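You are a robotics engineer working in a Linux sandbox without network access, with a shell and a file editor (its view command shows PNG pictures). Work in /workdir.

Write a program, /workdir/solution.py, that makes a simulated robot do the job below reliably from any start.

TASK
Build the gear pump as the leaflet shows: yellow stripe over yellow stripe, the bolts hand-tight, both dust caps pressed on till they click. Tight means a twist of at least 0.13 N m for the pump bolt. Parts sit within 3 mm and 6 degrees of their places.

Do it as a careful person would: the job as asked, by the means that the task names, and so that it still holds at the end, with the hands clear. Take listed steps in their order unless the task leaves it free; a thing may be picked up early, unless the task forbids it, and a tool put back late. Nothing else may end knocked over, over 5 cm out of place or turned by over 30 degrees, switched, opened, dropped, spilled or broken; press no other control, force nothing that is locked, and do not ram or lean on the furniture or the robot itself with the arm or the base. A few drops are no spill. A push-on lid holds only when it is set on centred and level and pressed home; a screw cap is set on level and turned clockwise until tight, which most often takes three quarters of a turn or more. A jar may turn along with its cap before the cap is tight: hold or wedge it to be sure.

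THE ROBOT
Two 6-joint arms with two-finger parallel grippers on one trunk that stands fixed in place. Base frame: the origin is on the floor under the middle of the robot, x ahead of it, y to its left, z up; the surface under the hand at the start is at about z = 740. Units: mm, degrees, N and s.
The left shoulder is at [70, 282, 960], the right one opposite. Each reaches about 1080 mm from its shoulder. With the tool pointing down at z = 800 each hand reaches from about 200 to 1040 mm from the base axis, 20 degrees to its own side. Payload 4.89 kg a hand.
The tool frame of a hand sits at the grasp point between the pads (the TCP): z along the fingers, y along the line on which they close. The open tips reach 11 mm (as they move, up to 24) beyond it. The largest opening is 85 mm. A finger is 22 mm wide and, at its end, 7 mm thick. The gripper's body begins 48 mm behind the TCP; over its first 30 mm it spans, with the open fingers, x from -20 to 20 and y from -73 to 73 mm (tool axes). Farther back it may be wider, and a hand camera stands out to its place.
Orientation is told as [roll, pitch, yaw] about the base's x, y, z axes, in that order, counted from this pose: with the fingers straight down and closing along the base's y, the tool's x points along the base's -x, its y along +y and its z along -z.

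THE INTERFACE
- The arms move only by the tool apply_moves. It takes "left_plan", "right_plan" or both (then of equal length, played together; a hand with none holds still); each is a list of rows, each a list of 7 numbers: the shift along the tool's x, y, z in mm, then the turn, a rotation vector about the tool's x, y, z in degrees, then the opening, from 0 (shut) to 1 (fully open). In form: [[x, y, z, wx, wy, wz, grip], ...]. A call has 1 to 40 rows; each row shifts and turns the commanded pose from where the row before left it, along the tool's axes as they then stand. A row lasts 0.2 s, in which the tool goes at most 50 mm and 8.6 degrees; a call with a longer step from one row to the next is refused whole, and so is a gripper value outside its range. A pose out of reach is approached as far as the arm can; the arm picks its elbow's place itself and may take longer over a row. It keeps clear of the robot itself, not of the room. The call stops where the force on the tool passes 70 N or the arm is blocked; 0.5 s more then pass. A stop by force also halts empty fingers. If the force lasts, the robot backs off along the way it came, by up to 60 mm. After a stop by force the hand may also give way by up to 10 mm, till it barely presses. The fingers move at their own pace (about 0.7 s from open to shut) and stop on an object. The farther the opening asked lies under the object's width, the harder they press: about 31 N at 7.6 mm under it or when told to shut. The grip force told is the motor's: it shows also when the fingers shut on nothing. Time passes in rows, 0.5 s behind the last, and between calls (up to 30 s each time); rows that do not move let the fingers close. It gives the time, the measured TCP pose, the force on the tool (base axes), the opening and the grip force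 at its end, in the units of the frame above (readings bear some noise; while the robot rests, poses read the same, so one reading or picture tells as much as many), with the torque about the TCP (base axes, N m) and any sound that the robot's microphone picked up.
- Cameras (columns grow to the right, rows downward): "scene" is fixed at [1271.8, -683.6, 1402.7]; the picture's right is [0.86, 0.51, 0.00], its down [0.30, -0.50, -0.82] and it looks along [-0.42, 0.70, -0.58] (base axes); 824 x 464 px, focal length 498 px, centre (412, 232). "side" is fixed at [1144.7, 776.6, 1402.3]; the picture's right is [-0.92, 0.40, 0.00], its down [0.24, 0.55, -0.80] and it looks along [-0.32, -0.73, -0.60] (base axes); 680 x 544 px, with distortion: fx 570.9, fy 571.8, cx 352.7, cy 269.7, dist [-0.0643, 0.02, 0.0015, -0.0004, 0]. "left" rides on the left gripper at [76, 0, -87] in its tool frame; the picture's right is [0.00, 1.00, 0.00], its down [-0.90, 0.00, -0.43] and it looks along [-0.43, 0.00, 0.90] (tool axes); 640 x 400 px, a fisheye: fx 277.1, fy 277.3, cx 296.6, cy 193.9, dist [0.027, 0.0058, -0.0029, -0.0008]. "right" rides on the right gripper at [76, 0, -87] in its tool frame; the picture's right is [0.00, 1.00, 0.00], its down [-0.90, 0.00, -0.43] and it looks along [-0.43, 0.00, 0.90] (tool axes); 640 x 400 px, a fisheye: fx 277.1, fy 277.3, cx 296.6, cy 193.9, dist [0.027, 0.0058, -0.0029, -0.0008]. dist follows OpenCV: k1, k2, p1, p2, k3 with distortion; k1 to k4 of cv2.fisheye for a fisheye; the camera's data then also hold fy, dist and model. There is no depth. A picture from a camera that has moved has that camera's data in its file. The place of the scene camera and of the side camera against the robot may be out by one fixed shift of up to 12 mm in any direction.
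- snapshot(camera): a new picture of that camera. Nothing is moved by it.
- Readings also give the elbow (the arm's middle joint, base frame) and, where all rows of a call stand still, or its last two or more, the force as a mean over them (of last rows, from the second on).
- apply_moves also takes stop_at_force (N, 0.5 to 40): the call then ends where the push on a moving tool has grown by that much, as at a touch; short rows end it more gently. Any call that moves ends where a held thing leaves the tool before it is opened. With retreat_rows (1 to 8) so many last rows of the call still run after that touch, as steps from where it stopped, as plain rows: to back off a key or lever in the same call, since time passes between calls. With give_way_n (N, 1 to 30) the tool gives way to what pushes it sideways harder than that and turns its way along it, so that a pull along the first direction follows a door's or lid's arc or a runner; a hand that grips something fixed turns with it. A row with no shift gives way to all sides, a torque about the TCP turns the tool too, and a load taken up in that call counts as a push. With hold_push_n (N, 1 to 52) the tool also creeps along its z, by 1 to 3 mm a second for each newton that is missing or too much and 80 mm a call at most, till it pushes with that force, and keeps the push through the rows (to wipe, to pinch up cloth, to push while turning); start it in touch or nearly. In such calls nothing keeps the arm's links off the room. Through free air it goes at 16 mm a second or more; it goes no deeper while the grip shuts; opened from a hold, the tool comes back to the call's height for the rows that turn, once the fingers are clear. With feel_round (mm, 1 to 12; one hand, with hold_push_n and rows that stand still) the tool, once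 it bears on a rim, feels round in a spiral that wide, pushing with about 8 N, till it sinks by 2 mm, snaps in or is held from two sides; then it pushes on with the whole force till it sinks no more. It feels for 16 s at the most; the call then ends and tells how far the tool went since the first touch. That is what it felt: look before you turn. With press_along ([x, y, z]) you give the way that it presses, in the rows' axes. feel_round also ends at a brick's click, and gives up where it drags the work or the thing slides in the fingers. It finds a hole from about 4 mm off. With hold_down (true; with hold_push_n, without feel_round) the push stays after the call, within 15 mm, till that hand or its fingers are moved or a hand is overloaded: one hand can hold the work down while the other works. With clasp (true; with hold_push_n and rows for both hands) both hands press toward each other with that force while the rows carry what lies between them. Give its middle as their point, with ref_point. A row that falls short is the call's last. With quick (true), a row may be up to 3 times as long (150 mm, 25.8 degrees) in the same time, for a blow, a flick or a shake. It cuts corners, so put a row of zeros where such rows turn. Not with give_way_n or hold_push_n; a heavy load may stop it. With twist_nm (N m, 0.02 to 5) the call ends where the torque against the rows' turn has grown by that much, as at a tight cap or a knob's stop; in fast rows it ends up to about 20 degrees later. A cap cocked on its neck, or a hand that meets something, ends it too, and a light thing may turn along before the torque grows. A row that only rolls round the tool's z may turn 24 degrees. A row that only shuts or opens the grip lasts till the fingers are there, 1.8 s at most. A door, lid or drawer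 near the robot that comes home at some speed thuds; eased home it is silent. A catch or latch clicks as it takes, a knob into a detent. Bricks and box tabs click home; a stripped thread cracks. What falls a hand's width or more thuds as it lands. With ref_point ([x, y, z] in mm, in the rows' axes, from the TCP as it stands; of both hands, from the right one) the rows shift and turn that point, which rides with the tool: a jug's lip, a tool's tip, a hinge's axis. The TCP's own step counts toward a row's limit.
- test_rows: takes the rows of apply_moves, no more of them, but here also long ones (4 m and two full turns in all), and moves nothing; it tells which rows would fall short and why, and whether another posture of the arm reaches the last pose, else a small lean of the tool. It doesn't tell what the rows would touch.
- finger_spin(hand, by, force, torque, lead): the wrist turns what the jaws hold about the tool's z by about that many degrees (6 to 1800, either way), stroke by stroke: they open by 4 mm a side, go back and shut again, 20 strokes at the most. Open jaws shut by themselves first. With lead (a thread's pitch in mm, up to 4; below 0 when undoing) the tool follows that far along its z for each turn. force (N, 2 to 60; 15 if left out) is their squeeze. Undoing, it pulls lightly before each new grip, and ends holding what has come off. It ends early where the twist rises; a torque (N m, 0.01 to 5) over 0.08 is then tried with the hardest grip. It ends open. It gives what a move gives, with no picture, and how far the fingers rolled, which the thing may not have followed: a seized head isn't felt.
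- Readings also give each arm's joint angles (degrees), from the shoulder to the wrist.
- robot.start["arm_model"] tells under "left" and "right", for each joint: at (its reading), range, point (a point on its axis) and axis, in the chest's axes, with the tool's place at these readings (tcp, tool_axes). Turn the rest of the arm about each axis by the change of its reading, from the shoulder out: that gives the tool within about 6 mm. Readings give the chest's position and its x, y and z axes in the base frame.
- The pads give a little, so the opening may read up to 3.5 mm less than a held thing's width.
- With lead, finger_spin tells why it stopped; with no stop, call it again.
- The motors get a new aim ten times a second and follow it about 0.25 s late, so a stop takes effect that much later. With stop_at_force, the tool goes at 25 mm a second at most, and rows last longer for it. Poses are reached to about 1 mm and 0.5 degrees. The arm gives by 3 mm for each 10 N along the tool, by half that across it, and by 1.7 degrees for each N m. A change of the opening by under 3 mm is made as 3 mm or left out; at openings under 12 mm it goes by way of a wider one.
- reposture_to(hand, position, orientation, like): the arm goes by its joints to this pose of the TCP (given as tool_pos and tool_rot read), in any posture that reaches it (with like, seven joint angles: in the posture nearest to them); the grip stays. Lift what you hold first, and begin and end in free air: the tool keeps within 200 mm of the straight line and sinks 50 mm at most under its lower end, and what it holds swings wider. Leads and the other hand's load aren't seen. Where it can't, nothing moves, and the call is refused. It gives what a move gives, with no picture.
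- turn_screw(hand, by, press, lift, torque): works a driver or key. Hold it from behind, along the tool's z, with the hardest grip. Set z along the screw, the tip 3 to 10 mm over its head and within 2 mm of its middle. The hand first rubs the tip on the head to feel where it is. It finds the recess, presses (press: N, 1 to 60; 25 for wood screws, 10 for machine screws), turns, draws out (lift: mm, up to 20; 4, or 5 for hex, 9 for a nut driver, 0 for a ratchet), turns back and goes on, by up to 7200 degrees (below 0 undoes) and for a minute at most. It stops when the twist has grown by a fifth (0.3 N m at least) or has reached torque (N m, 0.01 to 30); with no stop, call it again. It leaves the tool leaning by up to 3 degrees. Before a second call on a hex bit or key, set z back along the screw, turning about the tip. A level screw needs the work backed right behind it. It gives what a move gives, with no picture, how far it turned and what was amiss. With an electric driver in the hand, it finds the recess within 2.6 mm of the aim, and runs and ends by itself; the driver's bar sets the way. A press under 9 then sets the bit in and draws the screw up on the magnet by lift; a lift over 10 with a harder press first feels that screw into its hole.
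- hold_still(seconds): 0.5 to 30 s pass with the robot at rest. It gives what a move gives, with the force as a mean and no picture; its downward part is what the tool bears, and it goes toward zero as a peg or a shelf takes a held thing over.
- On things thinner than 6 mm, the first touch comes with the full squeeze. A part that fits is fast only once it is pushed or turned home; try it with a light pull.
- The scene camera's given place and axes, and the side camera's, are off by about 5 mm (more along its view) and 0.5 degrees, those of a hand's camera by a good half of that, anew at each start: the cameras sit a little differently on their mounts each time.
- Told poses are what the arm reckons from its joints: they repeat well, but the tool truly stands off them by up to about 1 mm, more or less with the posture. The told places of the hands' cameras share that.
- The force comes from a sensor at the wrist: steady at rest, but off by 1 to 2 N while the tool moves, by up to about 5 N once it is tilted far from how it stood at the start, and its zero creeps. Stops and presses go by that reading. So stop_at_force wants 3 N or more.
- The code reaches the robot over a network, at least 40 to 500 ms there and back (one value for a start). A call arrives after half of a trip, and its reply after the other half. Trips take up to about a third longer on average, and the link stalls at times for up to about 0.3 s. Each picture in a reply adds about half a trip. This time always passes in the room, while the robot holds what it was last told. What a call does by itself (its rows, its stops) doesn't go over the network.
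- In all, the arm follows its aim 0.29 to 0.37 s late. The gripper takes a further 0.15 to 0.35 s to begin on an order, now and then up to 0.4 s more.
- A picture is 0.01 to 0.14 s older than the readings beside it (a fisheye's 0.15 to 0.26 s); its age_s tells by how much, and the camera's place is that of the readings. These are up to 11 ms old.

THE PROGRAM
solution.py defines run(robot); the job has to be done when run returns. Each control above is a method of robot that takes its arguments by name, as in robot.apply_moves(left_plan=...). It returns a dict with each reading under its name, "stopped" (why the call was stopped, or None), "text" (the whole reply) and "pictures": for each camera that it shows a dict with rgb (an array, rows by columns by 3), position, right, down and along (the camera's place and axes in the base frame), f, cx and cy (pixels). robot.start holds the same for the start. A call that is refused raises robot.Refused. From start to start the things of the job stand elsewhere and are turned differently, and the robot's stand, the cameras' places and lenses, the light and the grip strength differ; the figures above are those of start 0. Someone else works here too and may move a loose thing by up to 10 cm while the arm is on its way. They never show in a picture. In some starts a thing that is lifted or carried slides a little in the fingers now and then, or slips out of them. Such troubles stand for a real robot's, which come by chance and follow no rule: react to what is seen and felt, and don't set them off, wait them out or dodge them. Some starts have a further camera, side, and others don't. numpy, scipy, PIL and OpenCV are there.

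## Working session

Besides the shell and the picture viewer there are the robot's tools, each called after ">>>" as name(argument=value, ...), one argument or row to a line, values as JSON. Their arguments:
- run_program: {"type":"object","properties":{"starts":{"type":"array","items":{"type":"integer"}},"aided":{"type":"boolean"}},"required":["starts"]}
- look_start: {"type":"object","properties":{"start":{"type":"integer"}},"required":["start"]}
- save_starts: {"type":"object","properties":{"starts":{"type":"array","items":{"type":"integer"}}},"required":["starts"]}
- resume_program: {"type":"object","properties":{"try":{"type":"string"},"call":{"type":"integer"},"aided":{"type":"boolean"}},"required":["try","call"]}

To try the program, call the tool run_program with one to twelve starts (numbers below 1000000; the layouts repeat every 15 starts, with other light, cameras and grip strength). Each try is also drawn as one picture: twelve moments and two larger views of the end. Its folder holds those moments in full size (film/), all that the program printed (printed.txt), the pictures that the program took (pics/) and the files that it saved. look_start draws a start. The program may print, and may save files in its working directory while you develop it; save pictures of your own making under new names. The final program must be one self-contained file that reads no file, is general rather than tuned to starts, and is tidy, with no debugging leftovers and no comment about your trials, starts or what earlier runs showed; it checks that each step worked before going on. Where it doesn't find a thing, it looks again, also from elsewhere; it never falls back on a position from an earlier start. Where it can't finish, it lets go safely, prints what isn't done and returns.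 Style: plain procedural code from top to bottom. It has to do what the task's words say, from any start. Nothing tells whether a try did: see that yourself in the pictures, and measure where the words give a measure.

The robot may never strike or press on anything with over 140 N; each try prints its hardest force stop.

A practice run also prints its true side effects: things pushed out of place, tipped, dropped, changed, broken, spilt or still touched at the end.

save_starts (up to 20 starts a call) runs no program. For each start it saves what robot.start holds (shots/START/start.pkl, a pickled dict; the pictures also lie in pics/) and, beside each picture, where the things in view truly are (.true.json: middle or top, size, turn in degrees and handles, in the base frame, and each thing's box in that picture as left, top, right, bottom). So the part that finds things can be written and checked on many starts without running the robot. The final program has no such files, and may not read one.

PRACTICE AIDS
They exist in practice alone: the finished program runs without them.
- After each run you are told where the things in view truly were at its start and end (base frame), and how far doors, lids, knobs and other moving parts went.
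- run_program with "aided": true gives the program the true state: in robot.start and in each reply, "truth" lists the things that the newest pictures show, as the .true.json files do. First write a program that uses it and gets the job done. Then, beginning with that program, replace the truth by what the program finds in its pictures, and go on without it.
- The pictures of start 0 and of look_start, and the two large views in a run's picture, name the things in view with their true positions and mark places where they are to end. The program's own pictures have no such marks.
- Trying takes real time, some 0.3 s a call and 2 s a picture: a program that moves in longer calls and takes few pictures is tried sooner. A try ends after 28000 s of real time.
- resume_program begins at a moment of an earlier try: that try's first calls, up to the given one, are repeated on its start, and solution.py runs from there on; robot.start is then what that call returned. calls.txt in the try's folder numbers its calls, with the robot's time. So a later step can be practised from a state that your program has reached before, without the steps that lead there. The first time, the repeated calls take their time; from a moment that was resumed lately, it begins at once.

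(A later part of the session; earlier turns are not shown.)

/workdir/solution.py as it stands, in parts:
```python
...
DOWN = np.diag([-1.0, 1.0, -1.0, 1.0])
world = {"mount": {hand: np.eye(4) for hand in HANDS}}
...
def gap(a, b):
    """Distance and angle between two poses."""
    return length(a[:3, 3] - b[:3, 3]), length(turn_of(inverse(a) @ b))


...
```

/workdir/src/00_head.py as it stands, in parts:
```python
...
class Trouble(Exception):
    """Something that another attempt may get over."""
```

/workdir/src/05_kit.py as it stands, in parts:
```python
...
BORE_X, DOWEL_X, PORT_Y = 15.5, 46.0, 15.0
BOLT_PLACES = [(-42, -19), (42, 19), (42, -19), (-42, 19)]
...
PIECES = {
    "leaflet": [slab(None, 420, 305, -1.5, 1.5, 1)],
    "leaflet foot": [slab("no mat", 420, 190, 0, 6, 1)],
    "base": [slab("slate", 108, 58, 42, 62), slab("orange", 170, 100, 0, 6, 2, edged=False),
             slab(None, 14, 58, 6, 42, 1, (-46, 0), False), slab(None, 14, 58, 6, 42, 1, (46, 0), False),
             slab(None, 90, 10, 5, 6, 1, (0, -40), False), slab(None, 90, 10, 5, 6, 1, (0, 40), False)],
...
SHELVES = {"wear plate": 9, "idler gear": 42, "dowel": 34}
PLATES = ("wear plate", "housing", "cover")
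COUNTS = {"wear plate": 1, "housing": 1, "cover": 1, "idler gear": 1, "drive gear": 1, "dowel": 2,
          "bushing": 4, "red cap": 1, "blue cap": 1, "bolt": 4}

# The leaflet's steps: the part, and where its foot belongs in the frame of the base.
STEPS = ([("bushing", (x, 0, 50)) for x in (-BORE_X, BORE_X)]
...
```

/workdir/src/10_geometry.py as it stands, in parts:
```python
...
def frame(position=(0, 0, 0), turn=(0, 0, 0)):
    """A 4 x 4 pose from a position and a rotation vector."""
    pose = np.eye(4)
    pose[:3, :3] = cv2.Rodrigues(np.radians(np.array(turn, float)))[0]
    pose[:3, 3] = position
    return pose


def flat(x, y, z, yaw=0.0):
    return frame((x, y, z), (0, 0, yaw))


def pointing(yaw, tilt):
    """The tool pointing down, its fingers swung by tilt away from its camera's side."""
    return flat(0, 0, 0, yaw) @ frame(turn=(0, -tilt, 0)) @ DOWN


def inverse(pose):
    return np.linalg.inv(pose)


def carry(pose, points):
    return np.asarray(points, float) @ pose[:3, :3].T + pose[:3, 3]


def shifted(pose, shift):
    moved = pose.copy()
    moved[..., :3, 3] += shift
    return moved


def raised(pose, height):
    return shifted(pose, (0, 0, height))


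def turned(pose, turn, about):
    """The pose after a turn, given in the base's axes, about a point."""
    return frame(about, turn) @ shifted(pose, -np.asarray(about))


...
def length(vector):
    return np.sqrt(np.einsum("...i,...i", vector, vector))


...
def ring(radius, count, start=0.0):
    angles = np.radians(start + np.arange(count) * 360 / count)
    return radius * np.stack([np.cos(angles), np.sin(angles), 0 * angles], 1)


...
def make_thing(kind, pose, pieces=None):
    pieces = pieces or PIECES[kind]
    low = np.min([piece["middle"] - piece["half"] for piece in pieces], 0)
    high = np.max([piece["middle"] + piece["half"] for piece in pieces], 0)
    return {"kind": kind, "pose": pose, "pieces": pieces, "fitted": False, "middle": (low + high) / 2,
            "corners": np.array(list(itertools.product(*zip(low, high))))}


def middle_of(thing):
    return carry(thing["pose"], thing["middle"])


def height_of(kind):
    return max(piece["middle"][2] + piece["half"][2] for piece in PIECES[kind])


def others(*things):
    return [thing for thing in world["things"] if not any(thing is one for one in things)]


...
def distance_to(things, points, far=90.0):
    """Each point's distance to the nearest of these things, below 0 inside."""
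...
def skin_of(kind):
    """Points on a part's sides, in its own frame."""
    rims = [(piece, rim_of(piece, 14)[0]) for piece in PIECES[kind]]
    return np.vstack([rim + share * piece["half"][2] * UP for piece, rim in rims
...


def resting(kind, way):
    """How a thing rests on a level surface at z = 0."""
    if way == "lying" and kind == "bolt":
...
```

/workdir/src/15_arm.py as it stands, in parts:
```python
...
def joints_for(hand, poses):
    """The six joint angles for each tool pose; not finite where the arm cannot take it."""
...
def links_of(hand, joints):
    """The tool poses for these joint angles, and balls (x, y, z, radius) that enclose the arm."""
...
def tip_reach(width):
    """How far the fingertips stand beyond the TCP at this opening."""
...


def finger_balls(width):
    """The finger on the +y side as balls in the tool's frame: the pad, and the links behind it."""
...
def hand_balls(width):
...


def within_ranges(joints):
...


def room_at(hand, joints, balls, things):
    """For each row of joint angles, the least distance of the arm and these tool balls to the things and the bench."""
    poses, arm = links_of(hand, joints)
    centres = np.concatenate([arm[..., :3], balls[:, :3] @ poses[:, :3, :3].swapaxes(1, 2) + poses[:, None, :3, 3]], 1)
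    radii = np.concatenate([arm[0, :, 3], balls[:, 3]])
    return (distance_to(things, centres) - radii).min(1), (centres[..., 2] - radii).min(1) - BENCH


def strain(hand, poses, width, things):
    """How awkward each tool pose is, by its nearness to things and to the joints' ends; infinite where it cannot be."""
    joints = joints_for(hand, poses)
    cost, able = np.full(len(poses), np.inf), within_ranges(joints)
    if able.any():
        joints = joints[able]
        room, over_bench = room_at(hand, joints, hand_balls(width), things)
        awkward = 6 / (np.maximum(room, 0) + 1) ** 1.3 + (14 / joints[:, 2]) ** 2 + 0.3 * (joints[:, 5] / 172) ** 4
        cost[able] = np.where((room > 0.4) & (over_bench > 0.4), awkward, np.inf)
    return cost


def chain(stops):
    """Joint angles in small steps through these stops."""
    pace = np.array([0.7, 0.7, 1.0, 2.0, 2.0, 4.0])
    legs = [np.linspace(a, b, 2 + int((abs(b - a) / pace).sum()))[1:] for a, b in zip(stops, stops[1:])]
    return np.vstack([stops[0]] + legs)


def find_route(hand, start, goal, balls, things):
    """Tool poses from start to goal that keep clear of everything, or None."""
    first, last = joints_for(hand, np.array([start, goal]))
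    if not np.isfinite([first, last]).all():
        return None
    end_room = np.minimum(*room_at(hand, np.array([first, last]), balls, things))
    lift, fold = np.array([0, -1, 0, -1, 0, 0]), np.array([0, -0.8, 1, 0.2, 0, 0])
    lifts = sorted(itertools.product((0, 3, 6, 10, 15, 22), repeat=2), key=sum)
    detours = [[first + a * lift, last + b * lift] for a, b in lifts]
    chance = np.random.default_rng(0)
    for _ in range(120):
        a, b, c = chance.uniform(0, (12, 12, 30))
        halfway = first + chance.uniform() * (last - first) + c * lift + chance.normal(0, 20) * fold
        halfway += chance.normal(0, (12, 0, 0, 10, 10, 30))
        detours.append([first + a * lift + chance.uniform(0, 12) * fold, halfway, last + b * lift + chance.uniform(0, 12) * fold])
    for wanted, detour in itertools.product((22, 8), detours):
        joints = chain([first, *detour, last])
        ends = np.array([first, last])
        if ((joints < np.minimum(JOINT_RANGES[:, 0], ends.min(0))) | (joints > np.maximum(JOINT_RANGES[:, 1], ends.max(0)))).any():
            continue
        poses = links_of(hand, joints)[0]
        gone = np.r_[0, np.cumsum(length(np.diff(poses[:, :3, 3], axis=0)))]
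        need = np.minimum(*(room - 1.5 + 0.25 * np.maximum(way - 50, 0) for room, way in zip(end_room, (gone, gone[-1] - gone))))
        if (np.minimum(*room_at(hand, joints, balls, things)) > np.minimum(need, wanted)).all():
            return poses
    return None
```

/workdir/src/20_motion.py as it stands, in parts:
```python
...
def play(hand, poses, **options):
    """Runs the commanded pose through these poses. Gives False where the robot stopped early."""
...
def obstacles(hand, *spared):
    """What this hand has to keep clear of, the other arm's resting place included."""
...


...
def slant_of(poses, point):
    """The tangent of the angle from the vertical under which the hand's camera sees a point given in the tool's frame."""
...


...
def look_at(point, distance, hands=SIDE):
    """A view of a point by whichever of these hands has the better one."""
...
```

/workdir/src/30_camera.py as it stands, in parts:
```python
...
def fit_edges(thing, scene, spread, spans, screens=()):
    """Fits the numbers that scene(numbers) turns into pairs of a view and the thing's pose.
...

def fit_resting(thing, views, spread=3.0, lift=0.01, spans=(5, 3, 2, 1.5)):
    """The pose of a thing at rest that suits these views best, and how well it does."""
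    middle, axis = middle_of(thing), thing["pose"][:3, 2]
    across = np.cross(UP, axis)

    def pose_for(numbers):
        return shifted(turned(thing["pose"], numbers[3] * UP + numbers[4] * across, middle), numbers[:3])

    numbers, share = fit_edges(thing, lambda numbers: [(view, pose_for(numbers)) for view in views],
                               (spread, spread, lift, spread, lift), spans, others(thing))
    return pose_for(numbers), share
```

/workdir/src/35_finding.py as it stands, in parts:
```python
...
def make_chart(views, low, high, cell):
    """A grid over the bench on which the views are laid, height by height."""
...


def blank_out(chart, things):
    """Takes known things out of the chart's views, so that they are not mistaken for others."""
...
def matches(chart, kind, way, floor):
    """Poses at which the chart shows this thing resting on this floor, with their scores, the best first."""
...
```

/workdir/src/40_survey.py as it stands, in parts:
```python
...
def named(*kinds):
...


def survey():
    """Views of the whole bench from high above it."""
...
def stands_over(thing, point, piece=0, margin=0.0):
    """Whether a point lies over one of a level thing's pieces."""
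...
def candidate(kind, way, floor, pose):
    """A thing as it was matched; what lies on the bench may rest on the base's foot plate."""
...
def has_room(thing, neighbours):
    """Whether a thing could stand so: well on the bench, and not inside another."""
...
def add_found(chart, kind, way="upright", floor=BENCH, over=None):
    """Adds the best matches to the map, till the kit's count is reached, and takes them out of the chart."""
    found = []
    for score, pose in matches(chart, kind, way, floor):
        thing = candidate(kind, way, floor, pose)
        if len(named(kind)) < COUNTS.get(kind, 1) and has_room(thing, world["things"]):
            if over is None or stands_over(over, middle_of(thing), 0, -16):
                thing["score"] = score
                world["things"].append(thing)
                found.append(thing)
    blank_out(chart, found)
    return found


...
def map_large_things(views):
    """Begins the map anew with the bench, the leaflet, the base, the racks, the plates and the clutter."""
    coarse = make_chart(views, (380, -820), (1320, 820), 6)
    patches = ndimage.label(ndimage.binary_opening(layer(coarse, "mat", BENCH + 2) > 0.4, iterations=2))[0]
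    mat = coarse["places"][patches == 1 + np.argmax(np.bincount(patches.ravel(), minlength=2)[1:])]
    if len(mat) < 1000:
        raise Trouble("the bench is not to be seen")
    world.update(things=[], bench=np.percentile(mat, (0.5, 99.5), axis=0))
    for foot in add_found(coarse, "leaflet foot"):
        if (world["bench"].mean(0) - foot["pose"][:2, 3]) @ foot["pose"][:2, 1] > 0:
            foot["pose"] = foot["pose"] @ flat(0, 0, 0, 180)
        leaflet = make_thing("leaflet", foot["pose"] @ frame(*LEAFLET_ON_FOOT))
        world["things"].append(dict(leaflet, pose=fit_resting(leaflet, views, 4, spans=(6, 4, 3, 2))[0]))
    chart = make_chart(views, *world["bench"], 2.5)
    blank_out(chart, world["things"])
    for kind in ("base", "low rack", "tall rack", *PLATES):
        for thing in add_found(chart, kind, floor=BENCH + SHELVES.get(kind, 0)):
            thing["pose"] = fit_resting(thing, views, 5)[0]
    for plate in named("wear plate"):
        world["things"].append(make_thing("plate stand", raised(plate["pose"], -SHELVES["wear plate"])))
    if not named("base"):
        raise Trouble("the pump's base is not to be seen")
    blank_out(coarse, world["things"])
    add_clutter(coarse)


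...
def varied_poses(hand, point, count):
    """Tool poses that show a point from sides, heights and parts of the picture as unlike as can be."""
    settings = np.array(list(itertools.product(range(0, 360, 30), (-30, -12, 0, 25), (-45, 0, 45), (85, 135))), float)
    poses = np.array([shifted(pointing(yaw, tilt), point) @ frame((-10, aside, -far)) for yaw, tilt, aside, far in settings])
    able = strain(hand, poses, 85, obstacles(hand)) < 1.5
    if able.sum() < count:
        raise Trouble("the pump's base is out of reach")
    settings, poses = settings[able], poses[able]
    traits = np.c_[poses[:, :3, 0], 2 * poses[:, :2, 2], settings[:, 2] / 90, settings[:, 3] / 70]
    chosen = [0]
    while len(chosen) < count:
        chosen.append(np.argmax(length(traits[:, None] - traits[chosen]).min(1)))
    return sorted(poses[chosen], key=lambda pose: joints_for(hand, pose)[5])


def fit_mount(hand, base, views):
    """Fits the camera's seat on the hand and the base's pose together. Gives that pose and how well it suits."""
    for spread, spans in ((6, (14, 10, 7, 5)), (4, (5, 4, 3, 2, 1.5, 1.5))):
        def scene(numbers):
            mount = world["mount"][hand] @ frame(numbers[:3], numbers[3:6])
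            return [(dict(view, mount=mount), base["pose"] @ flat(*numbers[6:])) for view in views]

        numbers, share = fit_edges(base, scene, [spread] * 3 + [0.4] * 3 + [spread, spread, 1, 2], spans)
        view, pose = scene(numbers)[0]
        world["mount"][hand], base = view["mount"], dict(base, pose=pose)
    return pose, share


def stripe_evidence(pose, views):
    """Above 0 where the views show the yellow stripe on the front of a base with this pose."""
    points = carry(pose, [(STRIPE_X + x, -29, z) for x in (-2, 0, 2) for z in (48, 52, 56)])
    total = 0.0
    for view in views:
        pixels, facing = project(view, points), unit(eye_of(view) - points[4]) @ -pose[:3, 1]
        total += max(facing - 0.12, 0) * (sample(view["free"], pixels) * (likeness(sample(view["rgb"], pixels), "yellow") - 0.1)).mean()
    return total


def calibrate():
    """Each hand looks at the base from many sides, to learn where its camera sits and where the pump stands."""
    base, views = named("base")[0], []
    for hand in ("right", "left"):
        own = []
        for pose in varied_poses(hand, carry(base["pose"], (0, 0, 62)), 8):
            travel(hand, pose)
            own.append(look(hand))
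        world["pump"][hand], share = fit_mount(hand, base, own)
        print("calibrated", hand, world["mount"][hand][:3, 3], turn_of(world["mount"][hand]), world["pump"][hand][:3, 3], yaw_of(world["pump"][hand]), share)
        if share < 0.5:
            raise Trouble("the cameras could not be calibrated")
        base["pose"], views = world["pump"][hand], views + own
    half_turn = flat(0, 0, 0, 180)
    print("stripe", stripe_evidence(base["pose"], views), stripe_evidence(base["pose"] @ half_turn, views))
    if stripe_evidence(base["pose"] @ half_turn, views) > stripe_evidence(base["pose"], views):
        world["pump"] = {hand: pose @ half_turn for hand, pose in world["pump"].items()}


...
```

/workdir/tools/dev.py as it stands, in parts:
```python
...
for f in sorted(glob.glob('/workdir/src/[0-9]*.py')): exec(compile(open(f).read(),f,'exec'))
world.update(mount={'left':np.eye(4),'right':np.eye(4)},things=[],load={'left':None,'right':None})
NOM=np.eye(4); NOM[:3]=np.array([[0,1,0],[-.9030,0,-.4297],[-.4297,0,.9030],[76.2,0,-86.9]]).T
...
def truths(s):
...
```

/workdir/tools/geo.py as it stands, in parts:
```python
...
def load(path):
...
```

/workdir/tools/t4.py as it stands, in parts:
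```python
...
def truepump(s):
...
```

View /workdir/view/a.png

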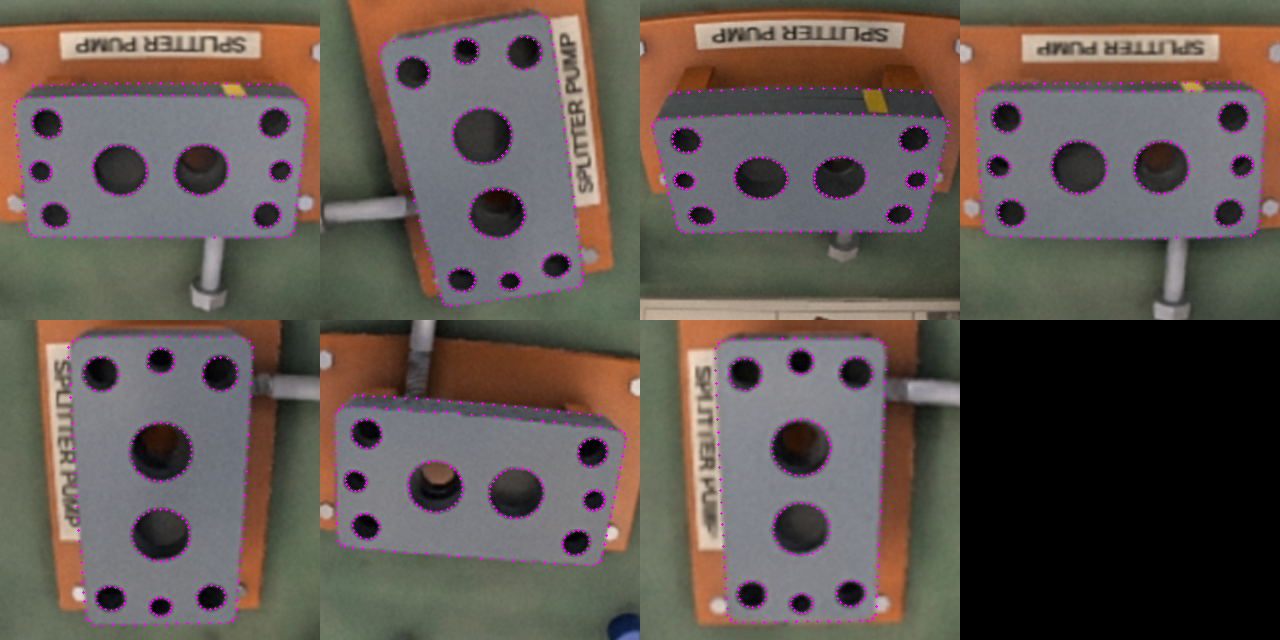

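```bash
cd /workdir && python3 - <<'E'
p='src/40_survey.py'; s=open(p).read()
a=s.index('def fit_mount'); b=s.index('def stripe_evidence')
s=s[:a]+'''def fit_mount(base, views):
    """Fits the camera's seat on the hand and the base's pose together. Gives how well they suit, and both."""
    mount, pose = np.eye(4), base["pose"]

    def scene(numbers):
        seat = mount @ frame(numbers[:3], numbers[3:6])
        return [(dict(view, mount=seat), pose @ flat(*numbers[6:])) for view in views]

    for spread, spans in ((6, (14, 10, 7, 5)), (4, (5, 4, 3, 2, 1.5, 1.5))):
        numbers, share = fit_edges(base, scene, [spread] * 3 + [0.4] * 3 + [spread, spread, 1, 2], spans)
        view, pose = scene(numbers)[0]
        mount = view["mount"]
    return share, mount, pose


'''+s[b:]
s=s.replace('''        world["pump"][hand], share = fit_mount(hand, base, own)
''','''        fits = [fit_mount(dict(base, pose=shifted(base["pose"], shift)), own) for shift in [0 * UP, *ring(8, 5)]]
        share, world["mount"][hand], world["pump"][hand] = max(fits, key=lambda fit: fit[0])
''').replace("if share < 0.5:","if share < 0.7:").replace("(85, 135))","(62, 90, 135))")
s=s.replace('''        thing = candidate(kind, way, floor, pose)
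        if len(named(kind)) < COUNTS.get(kind, 1) and has_room(thing, world["things"]):
            if over is None or stands_over(over, middle_of(thing), 0, -16):
                thing["score"] = score
                world["things"].append(thing)
                found.append(thing)
''','''        thing = candidate(kind, way, floor, pose)
        ruled_out = any(other == kind and length(place - middle_of(thing)) < 15 for other, place in world["ruled out"])
        stands = has_room(thing, world["things"]) and (over is None or stands_over(over, middle_of(thing), 0, -16))
        if len(named(kind)) < COUNTS.get(kind, 1) and stands and not ruled_out:
            thing["score"] = score
            world["things"].append(thing)
            found.append(thing)
''')
s=s.replace("fit_resting(leaflet, views, 4,","fit_resting(leaflet, views, [], 4,").replace("fit_resting(thing, views, 5)","fit_resting(thing, views, others(thing), 5)")
s+='''

# ---------------------------------------------------------------- looking closely

def rests_of(kind):
    """The ways in which a loose part may rest, each with the height of what it rests on."""
    ways = ["upright"] if kind in PLATES else ["lying"] if kind == "bolt" else ["lying", "upright"]
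    return [(way, BENCH) for way in ways] + ([("upright", BENCH + SHELVES[kind])] if kind in SHELVES else [])


def spot(thing, views, reach):
    """Finds a part anew within reach of where the map has it, and corrects the map. Gives whether it is there."""
    kind, middle, neighbours = thing["kind"], middle_of(thing), others(thing)
    chart = make_chart(views, middle[:2] - reach, middle[:2] + reach, 1.5 if reach < 200 else 2.0)
    best, best_merit = None, 0.35
    for way, floor in dict.fromkeys([(thing["way"], thing["floor"]), *rests_of(kind)]):
        guesses = [(score, candidate(kind, way, floor, pose)) for score, pose in matches(chart, kind, way, floor)]
        solid = [other for other in neighbours if not (other["fitted"] and floor > BENCH + 45)]
        guesses = [(score, length(middle_of(guess) - middle), guess) for score, guess in guesses if has_room(guess, solid)]
        for score, away, guess in guesses[:4] + [entry for entry in guesses[4:] if entry[1] < 8]:
            guess["pose"], share = fit_resting(guess, views, neighbours)
            merit = share * min(score / 0.3, 1) * (1 if away < 8 else 0.8)
            if away < 8 or merit > 0.25: print("      guess", kind, way, floor, np.round(middle_of(guess), 1), "score %.2f share %.2f" % (score, share))
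            if merit > best_merit:
                best, best_merit = guess, merit
        if best_merit > 0.55:
            break
    if best:
        thing.update(pose=best["pose"], way=best["way"], floor=best["floor"])
    return best is not None


def search_near(thing):
    """Looks for a part from higher and higher above its last place. Takes it off the map where it is not found."""
    for distance, reach in ((110, 130), (170, 190), (260, 320)):
        if spot(thing, [look_at(middle_of(thing), distance)], reach):
            return
    world["ruled out"].append((thing["kind"], middle_of(thing)))
    world["things"] = others(thing)


def search_everywhere(kind):
    views = survey() + [look_at((x, y, BENCH), 200) for y in (-300, 0, 300) for x in (720, 1000)]
    chart = make_chart(views, *world["bench"], 2.5)
    blank_out(chart, [thing for thing in world["things"] if thing["kind"] not in ("tall rack", "plate stand")])
    rests = sorted(rests_of(kind), key=lambda rest: -max([0] + [score for score, _ in matches(chart, kind, *rest)[:1]]))
    for way, floor in rests:
        add_found(chart, kind, way, floor)
'''
open(p,'w').write(s)

p='src/30_camera.py'; s=open(p).read()
s=s.replace("def fit_resting(thing, views, spread=3.0, lift=0.01, spans=(5, 3, 2, 1.5)):","def fit_resting(thing, views, screens, spread=3.0, lift=0.01, spans=(5, 3, 2, 1.5)):").replace("spans, others(thing))","spans, screens)")
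open(p,'w').write(s)

p='src/15_arm.py'; s=open(p).read()
a=s.index('def room_at'); b=s.index('def chain')
s=s[:a]+'''def room_at(hand, joints, balls, things):
    """The least distance of the arm and these tool balls to the bench and to each thing, for each row of joint angles."""
    poses, arm = links_of(hand, joints)
    centres = np.concatenate([arm[..., :3], balls[:, :3] @ poses[:, :3, :3].swapaxes(1, 2) + poses[:, None, :3, 3]], 1)
    radii = np.concatenate([arm[0, :, 3], balls[:, 3]])
    low, high = centres - radii[:, None], centres + radii[:, None]
    room = np.full((1 + len(things), len(joints)), 40.0)
    room[0] = low[..., 2].min(1) - BENCH
    for row, thing in zip(room[1:], things):
        corners = carry(thing["pose"], thing["corners"])
        near = low[..., 2] < corners[:, 2].max() + 40
        near[near] = ((low[near] < corners.max(0) + 40) & (high[near] > corners.min(0) - 40)).all(1)
        which, ball = np.nonzero(near)
        np.minimum.at(row, which, distance_to([thing], centres[near], 110.0) - radii[ball])
    return room


def strain(hand, poses, width, things):
    """How awkward each tool pose is, by its nearness to things and to the joints' ends; infinite where it cannot be."""
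    joints = joints_for(hand, poses)
    cost, able = np.full(len(poses), np.inf), within_ranges(joints)
    if able.any():
        joints = joints[able]
        room = room_at(hand, joints, hand_balls(width), things)
        nearness = (6 / (np.maximum(room[1:], 0) + 1) ** 1.3 * (room[1:] < 25)).sum(0)
        awkward = nearness + (14 / joints[:, 2]) ** 2 + 0.3 * (joints[:, 5] / 172) ** 4
        cost[able] = np.where(room.min(0) > 0.4, awkward, np.inf)
    return cost


'''+s[b:]
s=s.replace("np.minimum(*room_at(hand, np.array([first, last]), balls, things))","room_at(hand, np.array([first, last]), balls, things).min(0)")
s=s.replace("np.minimum(*room_at(hand, joints, balls, things))","room_at(hand, joints, balls, things).min(0)")
open(p,'w').write(s)

p='src/05_kit.py'; s=open(p).read()
a=s.index("# The leaflet's steps")
s=s[:a]+'''# The leaflet's steps: the part, the place of its foot in the base's frame, and the height at which it first meets a guide.
STEPS = ([("bushing", (x, 0, 50), 62) for x in (-BORE_X, BORE_X)]
         + [("dowel", (x, 0, 50), 62) for x in (-DOWEL_X, DOWEL_X)]
         + [("wear plate", (0, 0, 62), 100), ("idler gear", (BORE_X, 0, 52), 70), ("drive gear", (-BORE_X, 0, 14), 70),
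            ("housing", (0, 0, 70), 114)]
         + [("bushing", (x, 0, 92), 114) for x in (-BORE_X, BORE_X)]
         + [("cover", (0, 0, 92.7), 114)]
         + [("bolt", (x, y, 62), 121) for x, y in BOLT_PLACES]
         + [("red cap", (0, -PORT_Y, 122), 135), ("blue cap", (0, PORT_Y, 122), 135)])
BOLT_TRAVEL = 6.0

# The width by which an upright part is held, and how far down it the fingertips may reach.
HOLDS = {"bushing": (20, 8), "dowel": (8, 30), "idler gear": (12, 44), "drive gear": (12, 82), "bolt": (18, 68.5),
         "red cap": (18, 6), "blue cap": (23, 6), "wear plate": (58, 1), "housing": (58, 4), "cover": (58, 8)}
'''
open(p,'w').write(s)
p='tools/dev.py'; s=open(p).read()
s=s.replace("load={'left':None,'right':None})","held=None,busy=None,sounds='',pump={});world['ruled out']=[]")
open(p,'w').write(s)
E
cat > src/50_grips.py <<'E'


# ---------------------------------------------------------------- choosing grips

STAND_OFF = 55.0


def tips_at(place, tilt, low, width, lead=None):
    """The tool pose whose tilted fingertips reach down to low over a place, their middle lead ahead of it."""
    lead = np.clip(tilt / 5, -11, 11) if lead is None else lead
    middle = (lead * np.cos(np.radians(tilt)), 0, low + 11 * abs(np.sin(np.radians(tilt))))
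    return place @ shifted(pointing(0, tilt), middle) @ frame((0, 0, -tip_reach(width)))


def make_grip(place, tilt, low, width, spare, cost=0.0, final=True):
    """A grip in the part's frame; final says that it is fit for putting the part into the pump."""
    return {"tool": tips_at(place, tilt, low, width), "width": width, "open": min(width + spare, 85), "final": final,
            "cost": cost + 0.5 * (tilt / 45) ** 2}


def both_ways(*tilts):
    return sorted({sign * tilt for tilt in tilts for sign in (1, -1)})


def plate_grips(kind):
    """Across the plate; and, only to fetch it from afar, by the housing's end wall or by a port of the cover."""
    width, low = HOLDS[kind]
    grips = [make_grip(flat(x, 0, 0, yaw), tilt, low, width, 9, (x / 20) ** 2, abs(x) < 20)
             for yaw in (0, 180) for x in (0, -13, 13, -30, 30) for tilt in both_ways(0, 10, 20, 28, 36, 45, 55)]
    if kind == "housing":
        grips += [make_grip(flat(x, 0, 0, yaw), tilt, 13, 22.3, 9, 3.0, False)
                  for x in (-42.8, 42.8) for yaw in (90, 270) for tilt in both_ways(30, 38, 45, 52)]
    for port in PIECES[kind][2:]:
        width = 2 * port["corner"]
        for yaw, tilt in itertools.product(range(0, 360, 15), both_ways(20, 33, 44, 54)):
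            grip = make_grip(flat(*port["middle"][:2], 0, yaw), tilt, 29.5, width, 9, 2.0, False)
            fingers = carry(grip["tool"], hand_balls(grip["open"])[:, :3])
            if distance_to([make_thing(kind, np.eye(4))], fingers).min() > 1.2:
                grips.append(grip)
    return grips


def rod_grips(kind, way):
    """From above an upright part; leaning along a lying one, or, to fetch a bolt from afar, by its ends."""
    width, low = HOLDS[kind]
    if way == "upright":
        return [make_grip(np.eye(4), tilt, low, width, 12) for tilt in both_ways(0, 10, 20, 28, 36, 44, 52, 60)]
    bench, height, grips = inverse(resting(kind, "lying")), height_of(kind), []
    radius = max(piece["half"][0] for piece in PIECES[kind])
    for lean, (yaw, sign) in itertools.product((-55, -45, -30, -15, 0, 15, 30, 38, 45, 52, 60), ((0, -1), (180, 1))):
        if kind == "bolt":
            station, low, width, spare = np.interp(lean, (30, 45, 60), (48, 43.5, 32.5)), 1.5, 10, 18
        else:
            station, low, spare = height - {"dowel": 13, "idler gear": 7, "drive gear": 7}.get(kind, 4), max(radius - 7, 1.5), 14
        grips.append(make_grip(bench @ flat(station - height / 2, 0, 0, yaw), sign * lean, low, width, spare,
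                               ((lean - 50) / 40) ** 2 if lean > 0 else 1.0, lean >= 0))
    if kind == "bolt":
        grips += [make_grip(bench @ flat(0, 0, 0, yaw), tilt, 1.5, 76, 9, 3.0, False)
                  for yaw in (90, 270) for tilt in both_ways(25, 35, 45, 55)]
    return grips


def grips_for(kind, way):
    return plate_grips(kind) if kind in PLATES else rod_grips(kind, way)


def same_poses(kind, way, pose):
    """All poses that put the part in the same place."""
    if way == "upright" and kind not in PLATES:
        return np.array([pose @ flat(0, 0, 0, yaw) for yaw in np.arange(0, 360, 7.5)])
    if kind in ("wear plate", "housing", "bushing", "dowel"):
        return np.array([pose, turned(pose, 180 * UP, carry(pose, height_of(kind) / 2 * UP))])
    return pose[None]


def grip_costs(hand, thing, poses, grips, clearings, lifts=None):
    """For each pose of the part and each grip, the strain there and at the clearings, which are shifts of the tool."""
    things, costs = obstacles(hand, thing), np.full((len(poses), len(grips)), np.inf)
    for width in {grip["open"] for grip in grips}:
        which = [index for index, grip in enumerate(grips) if grip["open"] == width]
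        tools = poses[:, None] @ np.array([grips[index]["tool"] for index in which])
        tools[..., 2, 3] += 0 if lifts is None else lifts[which]
        tools = tools.reshape(-1, 4, 4)
        cost = strain(hand, tools, width, things)
        for clearing in clearings:
            able = np.isfinite(cost)
            cost[able] += 0.3 * strain(hand, clearing(tools[able]), width, things)
        costs[:, which] = (cost + (0.2 * slant_of(tools, (0, 0, 20)) ** 2).clip(0, 2) * (lifts is None)).reshape(len(poses), -1)
    return costs


def bench_costs(hand, thing, poses, grips):
    return grip_costs(hand, thing, poses, grips, (lambda tools: tools @ frame((0, 0, -STAND_OFF)),
                                                  lambda tools: tools @ frame((0, 0, -20)), lambda tools: raised(tools, 10)))


def release_lift(step, grip):
    """How far over its seat a part is let go, so that the fingertips stay clear of what is built."""
    deck = max(thing["pose"][2, 3] - BENCH + 2 * thing["pieces"][0]["half"][2] + thing["pieces"][0]["middle"][2]
               - thing["pieces"][0]["half"][2] for thing in named("base", *PLATES) if thing["fitted"] or thing["kind"] == "base")
    lowest = carry(grip["tool"], finger_balls(grip["width"])[0][:, :3])[:, 2].min()
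    lift = deck + 2 - lowest - step[1][2]
    return lift if lift > 3 else 0.0


def seat_pose(hand, step):
    """Where a part belongs, as this hand reckons. What goes on the cover follows the cover's play."""
    return world["pump"][hand] @ (world["cover shift"] if step[2] > 120 else np.eye(4)) @ frame(step[1])


def pump_costs(hand, thing, step, poses, grips):
    lifts = np.array([release_lift(step, grip) for grip in grips])
    rise = step[2] - step[1][2]
    costs = grip_costs(hand, thing, poses, grips, [lambda tools: raised(tools, 15)], lifts)
    costs += 0.3 * grip_costs(hand, thing, poses, grips, [], 0 * lifts + rise + 12)
    costs[:, [not grip["final"] or lift > rise - 5 for grip, lift in zip(grips, lifts)]] = np.inf
    return costs


def free_spots(thing, count):
    """Places on the mat with room for this part, spread over the reach of both hands."""
    places = np.array([(x, y, BENCH + 8) for x in range(620, 921, 25) for y in range(-400, 401, 25)], float)
    room = distance_to(others(thing), places, 200.0) - length(thing["corners"] - thing["middle"]).max()
    places, room = places[room > min(45, room.max() - 10)], room[room > min(45, room.max() - 10)]
    chosen = [np.argmax(room)]
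    while len(chosen) < min(count, len(places)):
        chosen.append(np.argmax(length(places[:, None] - places[chosen]).min(1) + 0.5 * room))
    return places[chosen, :2]


def bench_rests(thing):
    """The way in which a part is to be set down for another grip, and poses for that."""
    kind = thing["kind"]
    way = "upright" if "cap" in kind or kind == "bushing" else "lying" if kind in ("bolt", "dowel") else thing["way"]
    yaws = range(0, 360, 30) if kind in PLATES or way == "lying" else [0]
    return way, [flat(x, y, BENCH, yaw) @ resting(kind, way) for x, y in free_spots(thing, 8) for yaw in yaws]


def plan_move(thing, step):
    """Chooses hand and grip for a part, and where it goes: into the pump, or first to a handier place on the bench."""
    kind, grips = thing["kind"], grips_for(thing["kind"], thing["way"])
    starts, plans, firsts = same_poses(kind, thing["way"], thing["pose"]), [], {}
    for hand in SIDE:
        here = bench_costs(hand, thing, starts, grips) + [grip["cost"] for grip in grips]
        for other, tool in thing.get("failed", []):
            here += 2.0 * (other == hand) * (gap(starts[:, None] @ np.array([grip["tool"] for grip in grips]), tool)[1] < 25)
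        seats = same_poses(kind, "upright", seat_pose(hand, step))
        there = pump_costs(hand, thing, step, seats, grips)
        firsts[hand] = [{"hand": hand, "grip": grip, "from": starts[np.argmin(here[:, index])], "cost": here[:, index].min()}
                        for index, grip in enumerate(grips)]
        plans += [dict(plan, to=seats[np.argmin(there[:, index])], way=None, cost=plan["cost"] + there[:, index].min()
                       + 0.2 * (hand != world["busy"])) for index, plan in enumerate(firsts[hand])]
    direct = min(plans, key=lambda plan: plan["cost"])
    first_cost = min(plan["cost"] for hand in SIDE for plan in firsts[hand])
    if not np.isfinite(first_cost):
        raise Trouble("no grip on the " + kind)
    way, rests = bench_rests(thing)
    last_grips, lasts = grips_for(kind, way), {}
    for hand in SIDE:
        seats = same_poses(kind, "upright", seat_pose(hand, step))
        lasts[hand] = pump_costs(hand, thing, step, seats, last_grips).min(0) + [grip["cost"] for grip in last_grips]
    if direct["cost"] < first_cost + min(costs.min() for costs in lasts.values()) + 4 or thing["floor"] > BENCH + 45:
        return direct
    poses = np.concatenate([same_poses(kind, way, rest)[::2 if way == "upright" and kind not in PLATES else 1] for rest in rests])
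    onward = np.full(len(rests), 50.0)
    for hand in SIDE:
        best = np.argsort(lasts[hand])[:8]
        costs = bench_costs(hand, thing, poses, [last_grips[index] for index in best]) + lasts[hand][best]
        onward = np.minimum(onward, costs.reshape(len(rests), -1).min(1))
    for hand in SIDE:
        best = sorted(firsts[hand], key=lambda plan: plan["cost"])[:8]
        best = [plan for plan in best if np.isfinite(plan["cost"])]
        costs = bench_costs(hand, thing, poses, [plan["grip"] for plan in best]) + np.repeat(onward, len(poses) // len(rests))[:, None]
        plans += [dict(plan, to=poses[np.argmin(costs[:, index])], way=way, cost=plan["cost"] + costs[:, index].min() + 1.5)
                  for index, plan in enumerate(best)]
    plan = min(plans, key=lambda plan: plan["cost"])
    if not np.isfinite(plan["cost"]):
        raise Trouble("no way to move the " + kind)
    return plan
E
cat > tools/t10.py <<'E'
from t4 import *
def scene(s):
    world.update(pickle.load(open(f'data/map{s}.pkl','rb'))); P=truepump(s)
    keep=[t for t in world['things'] if t['kind'] in('leaflet','leaflet foot','clutter','bolt')]
    T=[make_thing('base',P),make_thing('tall rack',P@flat(-213,110,0)),make_thing('low rack',P@flat(200,90,0))]; world['things']=keep+T
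    for t in truths(s):
        k=t['name']
        if k in COUNTS and k!='bolt':
            T.append(candidate(k,'upright',740+SHELVES.get(k,0),flat(*t['centre'][:2],740+SHELVES.get(k,0),t['yaw'])))
            if k=='wear plate': T.append(make_thing('plate stand',flat(*t['centre'][:2],740,t['yaw'])))
    world['things']=keep+T; world['pump']={h:P for h in SIDE}; world['cover shift']=np.eye(4)
    world['aim']={h:flat(600,520*SIDE[h],1090)@DOWN for h in SIDE}
def desc(T):
    j=T[:3,2]; return f"tilt {np.degrees(np.arccos(-j[2]))*(-1 if T[2,0]>0 else 1):.0f}"
if __name__=='__main__':
  for s in map(int,sys.argv[1:]):
    scene(s); out=[]; t0=time.time(); tr=0
    for step in STEPS:
        loose=[t for t in named(step[0]) if not t['fitted']]
        if not loose: out.append('NO '+step[0]); continue
        th=loose[0]; o=step[0]
        try:
          for k in range(4):
            t1=time.time(); p=plan_move(th,step); g=p['grip']; h=p['hand']
            o+=f" {h[0]}{desc(p['from']@g['tool'])[4:]}/w{g['width']:.0f}/c{p['cost']:.1f}"+('>' if p['way'] else '')+(f'({time.time()-t1:.0f}s)' if time.time()-t1>2.5 else '')
            t1=time.time()
            a=p['from']@g['tool']@frame((0,0,-55)); r=find_route(h,world['aim'][h],a,hand_balls(g['open']),obstacles(h))
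            if r is None: o+=' NOROUTE1'
            b=raised(p['to'],25 if p['way'] else step[2]-step[1][2]+10)@g['tool']
            sk=carry(inverse(g['tool']),skin_of(th['kind'])); balls=np.vstack([hand_balls(g['width']),np.c_[sk,0*sk[:,0]]])
            st=raised(p['from']@g['tool'],35)
            if not np.isfinite(joints_for(h,st)).all(): st=a
            r=find_route(h,st,b,balls,obstacles(h,th))
            if r is None: o+=' NOROUTE2'
            tr+=time.time()-t1
            world['aim'][h]=b
            if p['way']: th.update(pose=p['to'],way=p['way'],floor=740)
            else: break
        except Trouble as e: o+=' TROUBLE '+str(e)
        th.update(pose=seat_pose('left',step),fitted=True,way='upright'); out.append(o)
        if step[0]=='bolt': th['pose']=raised(th['pose'],-6)
    print(s,f'{time.time()-t0:.0f}s routes {tr:.0f}s','; '.join(out),flush=True)
E
(python3 tools/t7.py 0 1 2 3 4 5 6 7 > /tmp/a.txt 2>&1 &) ; python3 tools/t7.py 8 9 10 11 12 13 14 > /tmp/b.txt 2>&1; sleep 22; cat /tmp/a.txt /tmp/b.txt | sed 's/| leaflet.*| idler/| idler/; s/| clutter[^|]*//; s/| red cap.*| bushing/| bushing/'; python3 tools/t10.py 0 1
```

```text
0 11s | idler gear 0.51[1] | dowel 0.25[0] 0.22[1] | bushing 0.41[0] 0.37[2] 0.35[4] 0.33[2] | bolt 0.48(811,439,171) 0.47[3] 0.42[4] 0.35[1] | drive gear 0.42[1]
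1 10s | idler gear 0.48[2] | dowel 0.20[3] 0.16[4] | bushing 0.35[6] 0.31[4] 0.30[4] 0.29[0] | bolt 0.54[2] 0.51(798,432,27) 0.51[1] 0.45[4] | drive gear 0.42[3]
2 10s | idler gear 0.38[1] | dowel 0.21[1] 0.15[3] | bushing 0.28[4] 0.26[5] 0.23[3] 0.19[11] | bolt 0.40[5] 0.32(938,-144,117) 0.30[3] 0.27[4] | drive gear 0.38[3]
3 10s | idler gear 0.40[3] | dowel 0.16[4] 0.15[3] | bushing 0.25[5] 0.23[3] 0.22[4] 0.15(902,50,0) | bolt 0.50(817,576,-9) 0.43[5] 0.34[2] 0.33(747,203,180) | drive gear 0.35[2]
4 10s | idler gear 0.36[2] | dowel 0.13(949,210,0) 0.11[7] | bushing 0.30[7] 0.23[6] 0.22[7] 0.21(876,347,0) | bolt 0.37[3] 0.37[4] 0.37[7] 0.32(966,-345,-171) | drive gear 0.36[4]
5 11s | idler gear 0.50[0] | dowel 0.30[2] 0.26[1] | bushing 0.38[1] 0.34[2] 0.32[2] 0.23[3] | bolt 0.56[4] 0.54[5] 0.51[5] 0.47(1012,80,171) | drive gear 0.51[2]
6 10s | idler gear 0.49[2] | dowel 0.19[1] 0.19[1] | bushing 0.37[3] 0.33[2] 0.32[0] 0.28[3] | bolt 0.54[1] 0.44[3] 0.44(707,359,162) 0.37[2] | drive gear 0.52[1]
7 10s | idler gear 0.46[1] | dowel 0.27[1] 0.24[1] | bushing 0.36[2] 0.35[1] 0.33[2] 0.30[2] | bolt 0.56[0] 0.52[3] 0.50[2] 0.42(852,25,171) | drive gear 0.42[2]
8 11s | idler gear 0.48[4] | dowel 0.27[5] 0.26[4] | bushing 0.38[4] 0.36[4] 0.27[4] 0.27[1] | bolt 0.50[4] 0.43[2] 0.41[1] 0.38(976,30,-18) | drive gear 0.45[0]
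9 10s | idler gear 0.48[2] | dowel 0.31[2] 0.28[1] | bushing 0.33[2] 0.28[1] 0.27[1] 0.23[2] | bolt 0.50[4] 0.49[2] 0.45(700,25,162) 0.44[3] | drive gear 0.43[2]
10 10s | idler gear 0.44[1] | dowel 0.20[2] 0.15[6] | bushing 0.27[4] 0.26[2] 0.24[3] 0.22[1] | bolt 0.54[6] 0.53[2] 0.53(993,-262,-36) 0.50[6] | drive gear 0.44[1]
11 10s | idler gear 0.44[1] | dowel 0.19[1] 0.16[1] | bushing 0.33[3] 0.24[4] 0.23[2] 0.21[3] | bolt 0.58(654,35,90) 0.55[4] 0.48[6] 0.47(720,168,-108) | drive gear 0.34[3]
12 10s | idler gear 0.51[1] | dowel 0.22[2] 0.20[0] | bushing 0.27[2] 0.25[0] 0.22[6] 0.13[3] | bolt 0.44[6] 0.43[6] 0.39[9] 0.27(960,215,-72) | drive gear 0.44[3]
13 10s | idler gear 0.44[1] | dowel 0.31[1] 0.24[1] | bushing 0.30[2] 0.29[1] 0.27[2] 0.27[0] | bolt 0.57[1] 0.52[3] 0.49[3] 0.45(925,126,0) | drive gear 0.44[2]
14 10s | idler gear 0.46[3] | dowel 0.20[2] 0.20[1] | bushing 0.41[5] 0.28[5] 0.27[4] 0.22[0] | bolt 0.46[9] 0.44[2] 0.43(781,339,108) 0.24[2] | drive gear 0.41[2]
0 17s routes 4s bushing r -20/w20/c1.8; bushing r -20/w20/c2.0; dowel r -10/w8/c1.8; dowel r -20/w8/c1.8; wear plate r -36/w58/c3.5; idler gear r -20/w12/c0.8; drive gear r -28/w12/c1.1; housing l -20/w58/c1.9; bushing r -28/w20/c1.9; bushing r 10/w20/c2.3; cover l -20/w58/c1.5; bolt l -0/w10/c5.2> l -30/w10/c2.4; bolt l -38/w10/c1.9; bolt TROUBLE no grip on the bolt; bolt l -38/w10/c1.7; red cap r -28/w18/c2.7; blue cap l -44/w23/c3.3
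1 17s routes 3s bushing r 10/w20/c1.7; bushing r -10/w20/c2.4; dowel r -10/w8/c1.8; dowel r -20/w8/c1.8; wear plate r -36/w58/c3.4; idler gear r -20/w12/c0.8; drive gear r -28/w12/c1.1; housing TROUBLE no grip on the housing; bushing r 28/w20/c7.8; bushing r -20/w20/c2.0; cover l 0/w58/c2.8; bolt l -0/w10/c5.7> l -30/w10/c2.5; bolt l -30/w10/c2.1; bolt TROUBLE no grip on the bolt; bolt l -55/w76/c11.5> l -45/w10/c1.5; red cap l -20/w18/c2.8; blue cap l 10/w23/c3.4
```

```bash
cd /workdir && (python3 tools/t10.py 2 3 4 5 6 7 8 > /tmp/a.txt 2>&1 &) ; python3 tools/t10.py 9 10 11 12 13 14 > /tmp/b.txt 2>&1; sleep 30; cat /tmp/a.txt /tmp/b.txt | sed 's/bushing/bu/g; s/ gear//g; s/wear plate/wear/; s#/w[0-9]*/c#/#g'
```

```text
2 17s routes 3s bu r 0/1.6; bu r -20/2.4; dowel l -28/2.7; dowel r -36/2.2; wear l -28/3.3; idler l -36/1.2; drive l -28/1.1; housing r -20/1.5; bu l -28/1.7; bu l -28/2.2; cover r -28/1.7; bolt r -38/1.5; bolt TROUBLE no grip on the bolt; bolt TROUBLE no grip on the bolt; bolt r -15/3.8; red cap r -36/2.4; blue cap r 10/3.1
3 21s routes 5s bu r -20/2.2; bu TROUBLE no grip on the bu; dowel l -10/2.0; dowel l -20/1.6; wear r -36/3.4; idler l -20/0.8; drive l -28/1.4; housing l -30/8.1> l 0/2.1; bu l 0/2.4; bu l -10/2.0; cover l -10/1.7; bolt l -15/4.9> r -30/2.3; bolt l -15/4.7> l -38/1.6; bolt l -0/5.5> l -38/2.7; bolt TROUBLE no grip on the bolt; red cap l 10/3.2; blue cap l 10/3.4
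4 18s routes 3s bu l 10/2.4; bu l 20/4.4; dowel l -20/2.4; dowel l -28/1.9; wear l -28/3.1; idler l -28/1.0; drive l -20/1.0; housing r -20/1.6; bu l -20/1.9; bu l -20/1.9; cover r -33/5.3> r -20/1.2; bolt r -30/2.1; bolt TROUBLE no grip on the bolt; bolt r -38/1.6; bolt r -38/3.4; red cap r -36/2.5; blue cap r 10/3.2
5 20s routes 6s bu l -10/1.6; bu l -10/1.8; dowel l -10/2.2; dowel l -20/1.8; wear l -36/3.4; idler l -20/0.9; drive l -20/0.9; housing l -28/1.9; bu l -36/3.1; bu l 10/2.2; cover r -45/3.0; bolt l -36/3.6; bolt l -38/2.3; bolt l 0/6.8> l -45/1.5; bolt TROUBLE no grip on the bolt; red cap r -36/2.6; blue cap l 10/3.1
6 20s routes 4s bu r -20/1.7; bu r -20/2.1; dowel r -10/2.0; dowel l 10/2.0; wear r -36/3.4; idler r -20/0.8; drive r -20/1.0; housing r -45/7.2> r -20/1.6; bu r 10/1.9; bu l 10/2.1; cover l -20/1.3; bolt r -38/2.4; bolt l -38/2.1; bolt l -15/5.4> l -52/2.7; bolt l -38/2.7; red cap l -10/3.4; blue cap r 10/3.4
7 21s routes 5s bu r -10/1.9; bu r -10/2.0; dowel r -10/1.7; dowel r -20/1.6; wear r -45/3.8; idler r -20/0.7; drive r -28/1.1; housing l -36/2.8; bu r -20/1.5; bu r -20/1.9; cover l -28/3.1> r -20/1.3; bolt l -30/3.5; bolt r -15/3.8; bolt r -15/5.3> r -38/2.7; bolt r -30/2.8; red cap r -20/2.7; blue cap l -36/3.6
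8 19s routes 5s bu r -10/2.3; bu r 0/1.9; dowel r -10/1.7; dowel r -20/1.6; wear r -36/3.4; idler r -20/0.7; drive r -20/1.0; housing l 45/9.9; bu r -28/2.2; bu r -10/1.9; cover l -20/2.8; bolt l -38/2.7; bolt l 15/4.9> l -45/1.4; bolt l 15/4.0; bolt l 30/6.6> l -45/1.8; red cap l -28/3.0; blue cap l -44/3.5
9 38s routes 22s bu r 10/1.9; bu r -36/2.7; dowel r -10/2.0; dowel l -20/1.7; wear TROUBLE no grip on the wear plate; idler r -28/0.9; drive r -28/1.1; housing l -28/2.0; bu r -28/1.7; bu r -28/2.2; cover l -20/1.5; bolt l -30/5.5> l -38/2.8; bolt l -30/2.2; bolt r -15/5.2> l -52/2.6 NOROUTE2; bolt l 0/4.4> l -38/1.6; red cap l -20/2.9; blue cap l -10/3.4
10 22s routes 5s bu l -10/1.5; bu l -28/3.0; dowel l -10/2.2; dowel l -20/1.8; wear l -36/3.4; idler l -20/0.9; drive l -20/0.9; housing l -20/1.5; bu l -20/1.6; bu l -10/1.8; cover r -28/1.5; bolt r -38/2.0; bolt r 30/3.3; bolt r -30/4.5> r -45/1.5; bolt r -30/7.0> l -52/2.2; red cap l -36/2.5; blue cap l -28/3.8
11 20s routes 4s bu r 10/2.3; bu l 10/2.1; dowel r -10/1.8; dowel r -20/1.8; wear r -36/3.3; idler r -20/0.8; drive r -28/1.1; housing l -30/6.8> l -20/1.6; bu r -52/3.9; bu r -20/1.9; cover l -44/6.8> l -20/1.2; bolt r -30/4.7; bolt l -15/3.4; bolt l -30/3.1; bolt TROUBLE no grip on the bolt; red cap l -36/2.7; blue cap l 10/3.6
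12 20s routes 4s bu r -20/1.7; bu r -28/2.4; dowel r -10/1.8; dowel r -20/1.8; wear r -55/4.5; idler r -20/0.8; drive r -20/1.0; housing l 10/4.0; bu l -52/2.6; bu r -28/2.0; cover l -20/5.1> l -20/1.2; bolt r -30/2.6; bolt l -15/5.1> l -45/1.4; bolt l -15/4.5; bolt l -30/4.5> l -45/1.6; red cap l -36/2.7; blue cap l 10/3.7
13 18s routes 3s bu l 0/1.6; bu l -10/1.8; dowel l -10/2.2; dowel l -20/1.8; wear l -28/3.3; idler l -20/0.9; drive l -20/0.9; housing l -20/1.8; bu l -10/1.6; bu l -10/1.8; cover r -33/5.2> l -10/1.2; bolt r 30/3.0; bolt r -15/3.1; bolt r -38/2.7; bolt TROUBLE no grip on the bolt; red cap r -36/2.5; blue cap l 10/3.1
14 15s routes 2s bu r 10/2.3; bu r -20/2.2; dowel r -10/1.8; dowel r -20/1.8; wear r -36/3.4; idler r -20/0.8; drive r -20/1.0; housing l -20/1.9; bu r -36/2.2; bu r -28/2.0; cover l -28/3.7> l -20/1.4; bolt l -38/2.4; bolt r -30/2.1; bolt l -15/3.7; bolt TROUBLE no grip on the bolt; red cap l -20/2.8; blue cap l -20/3.7
```

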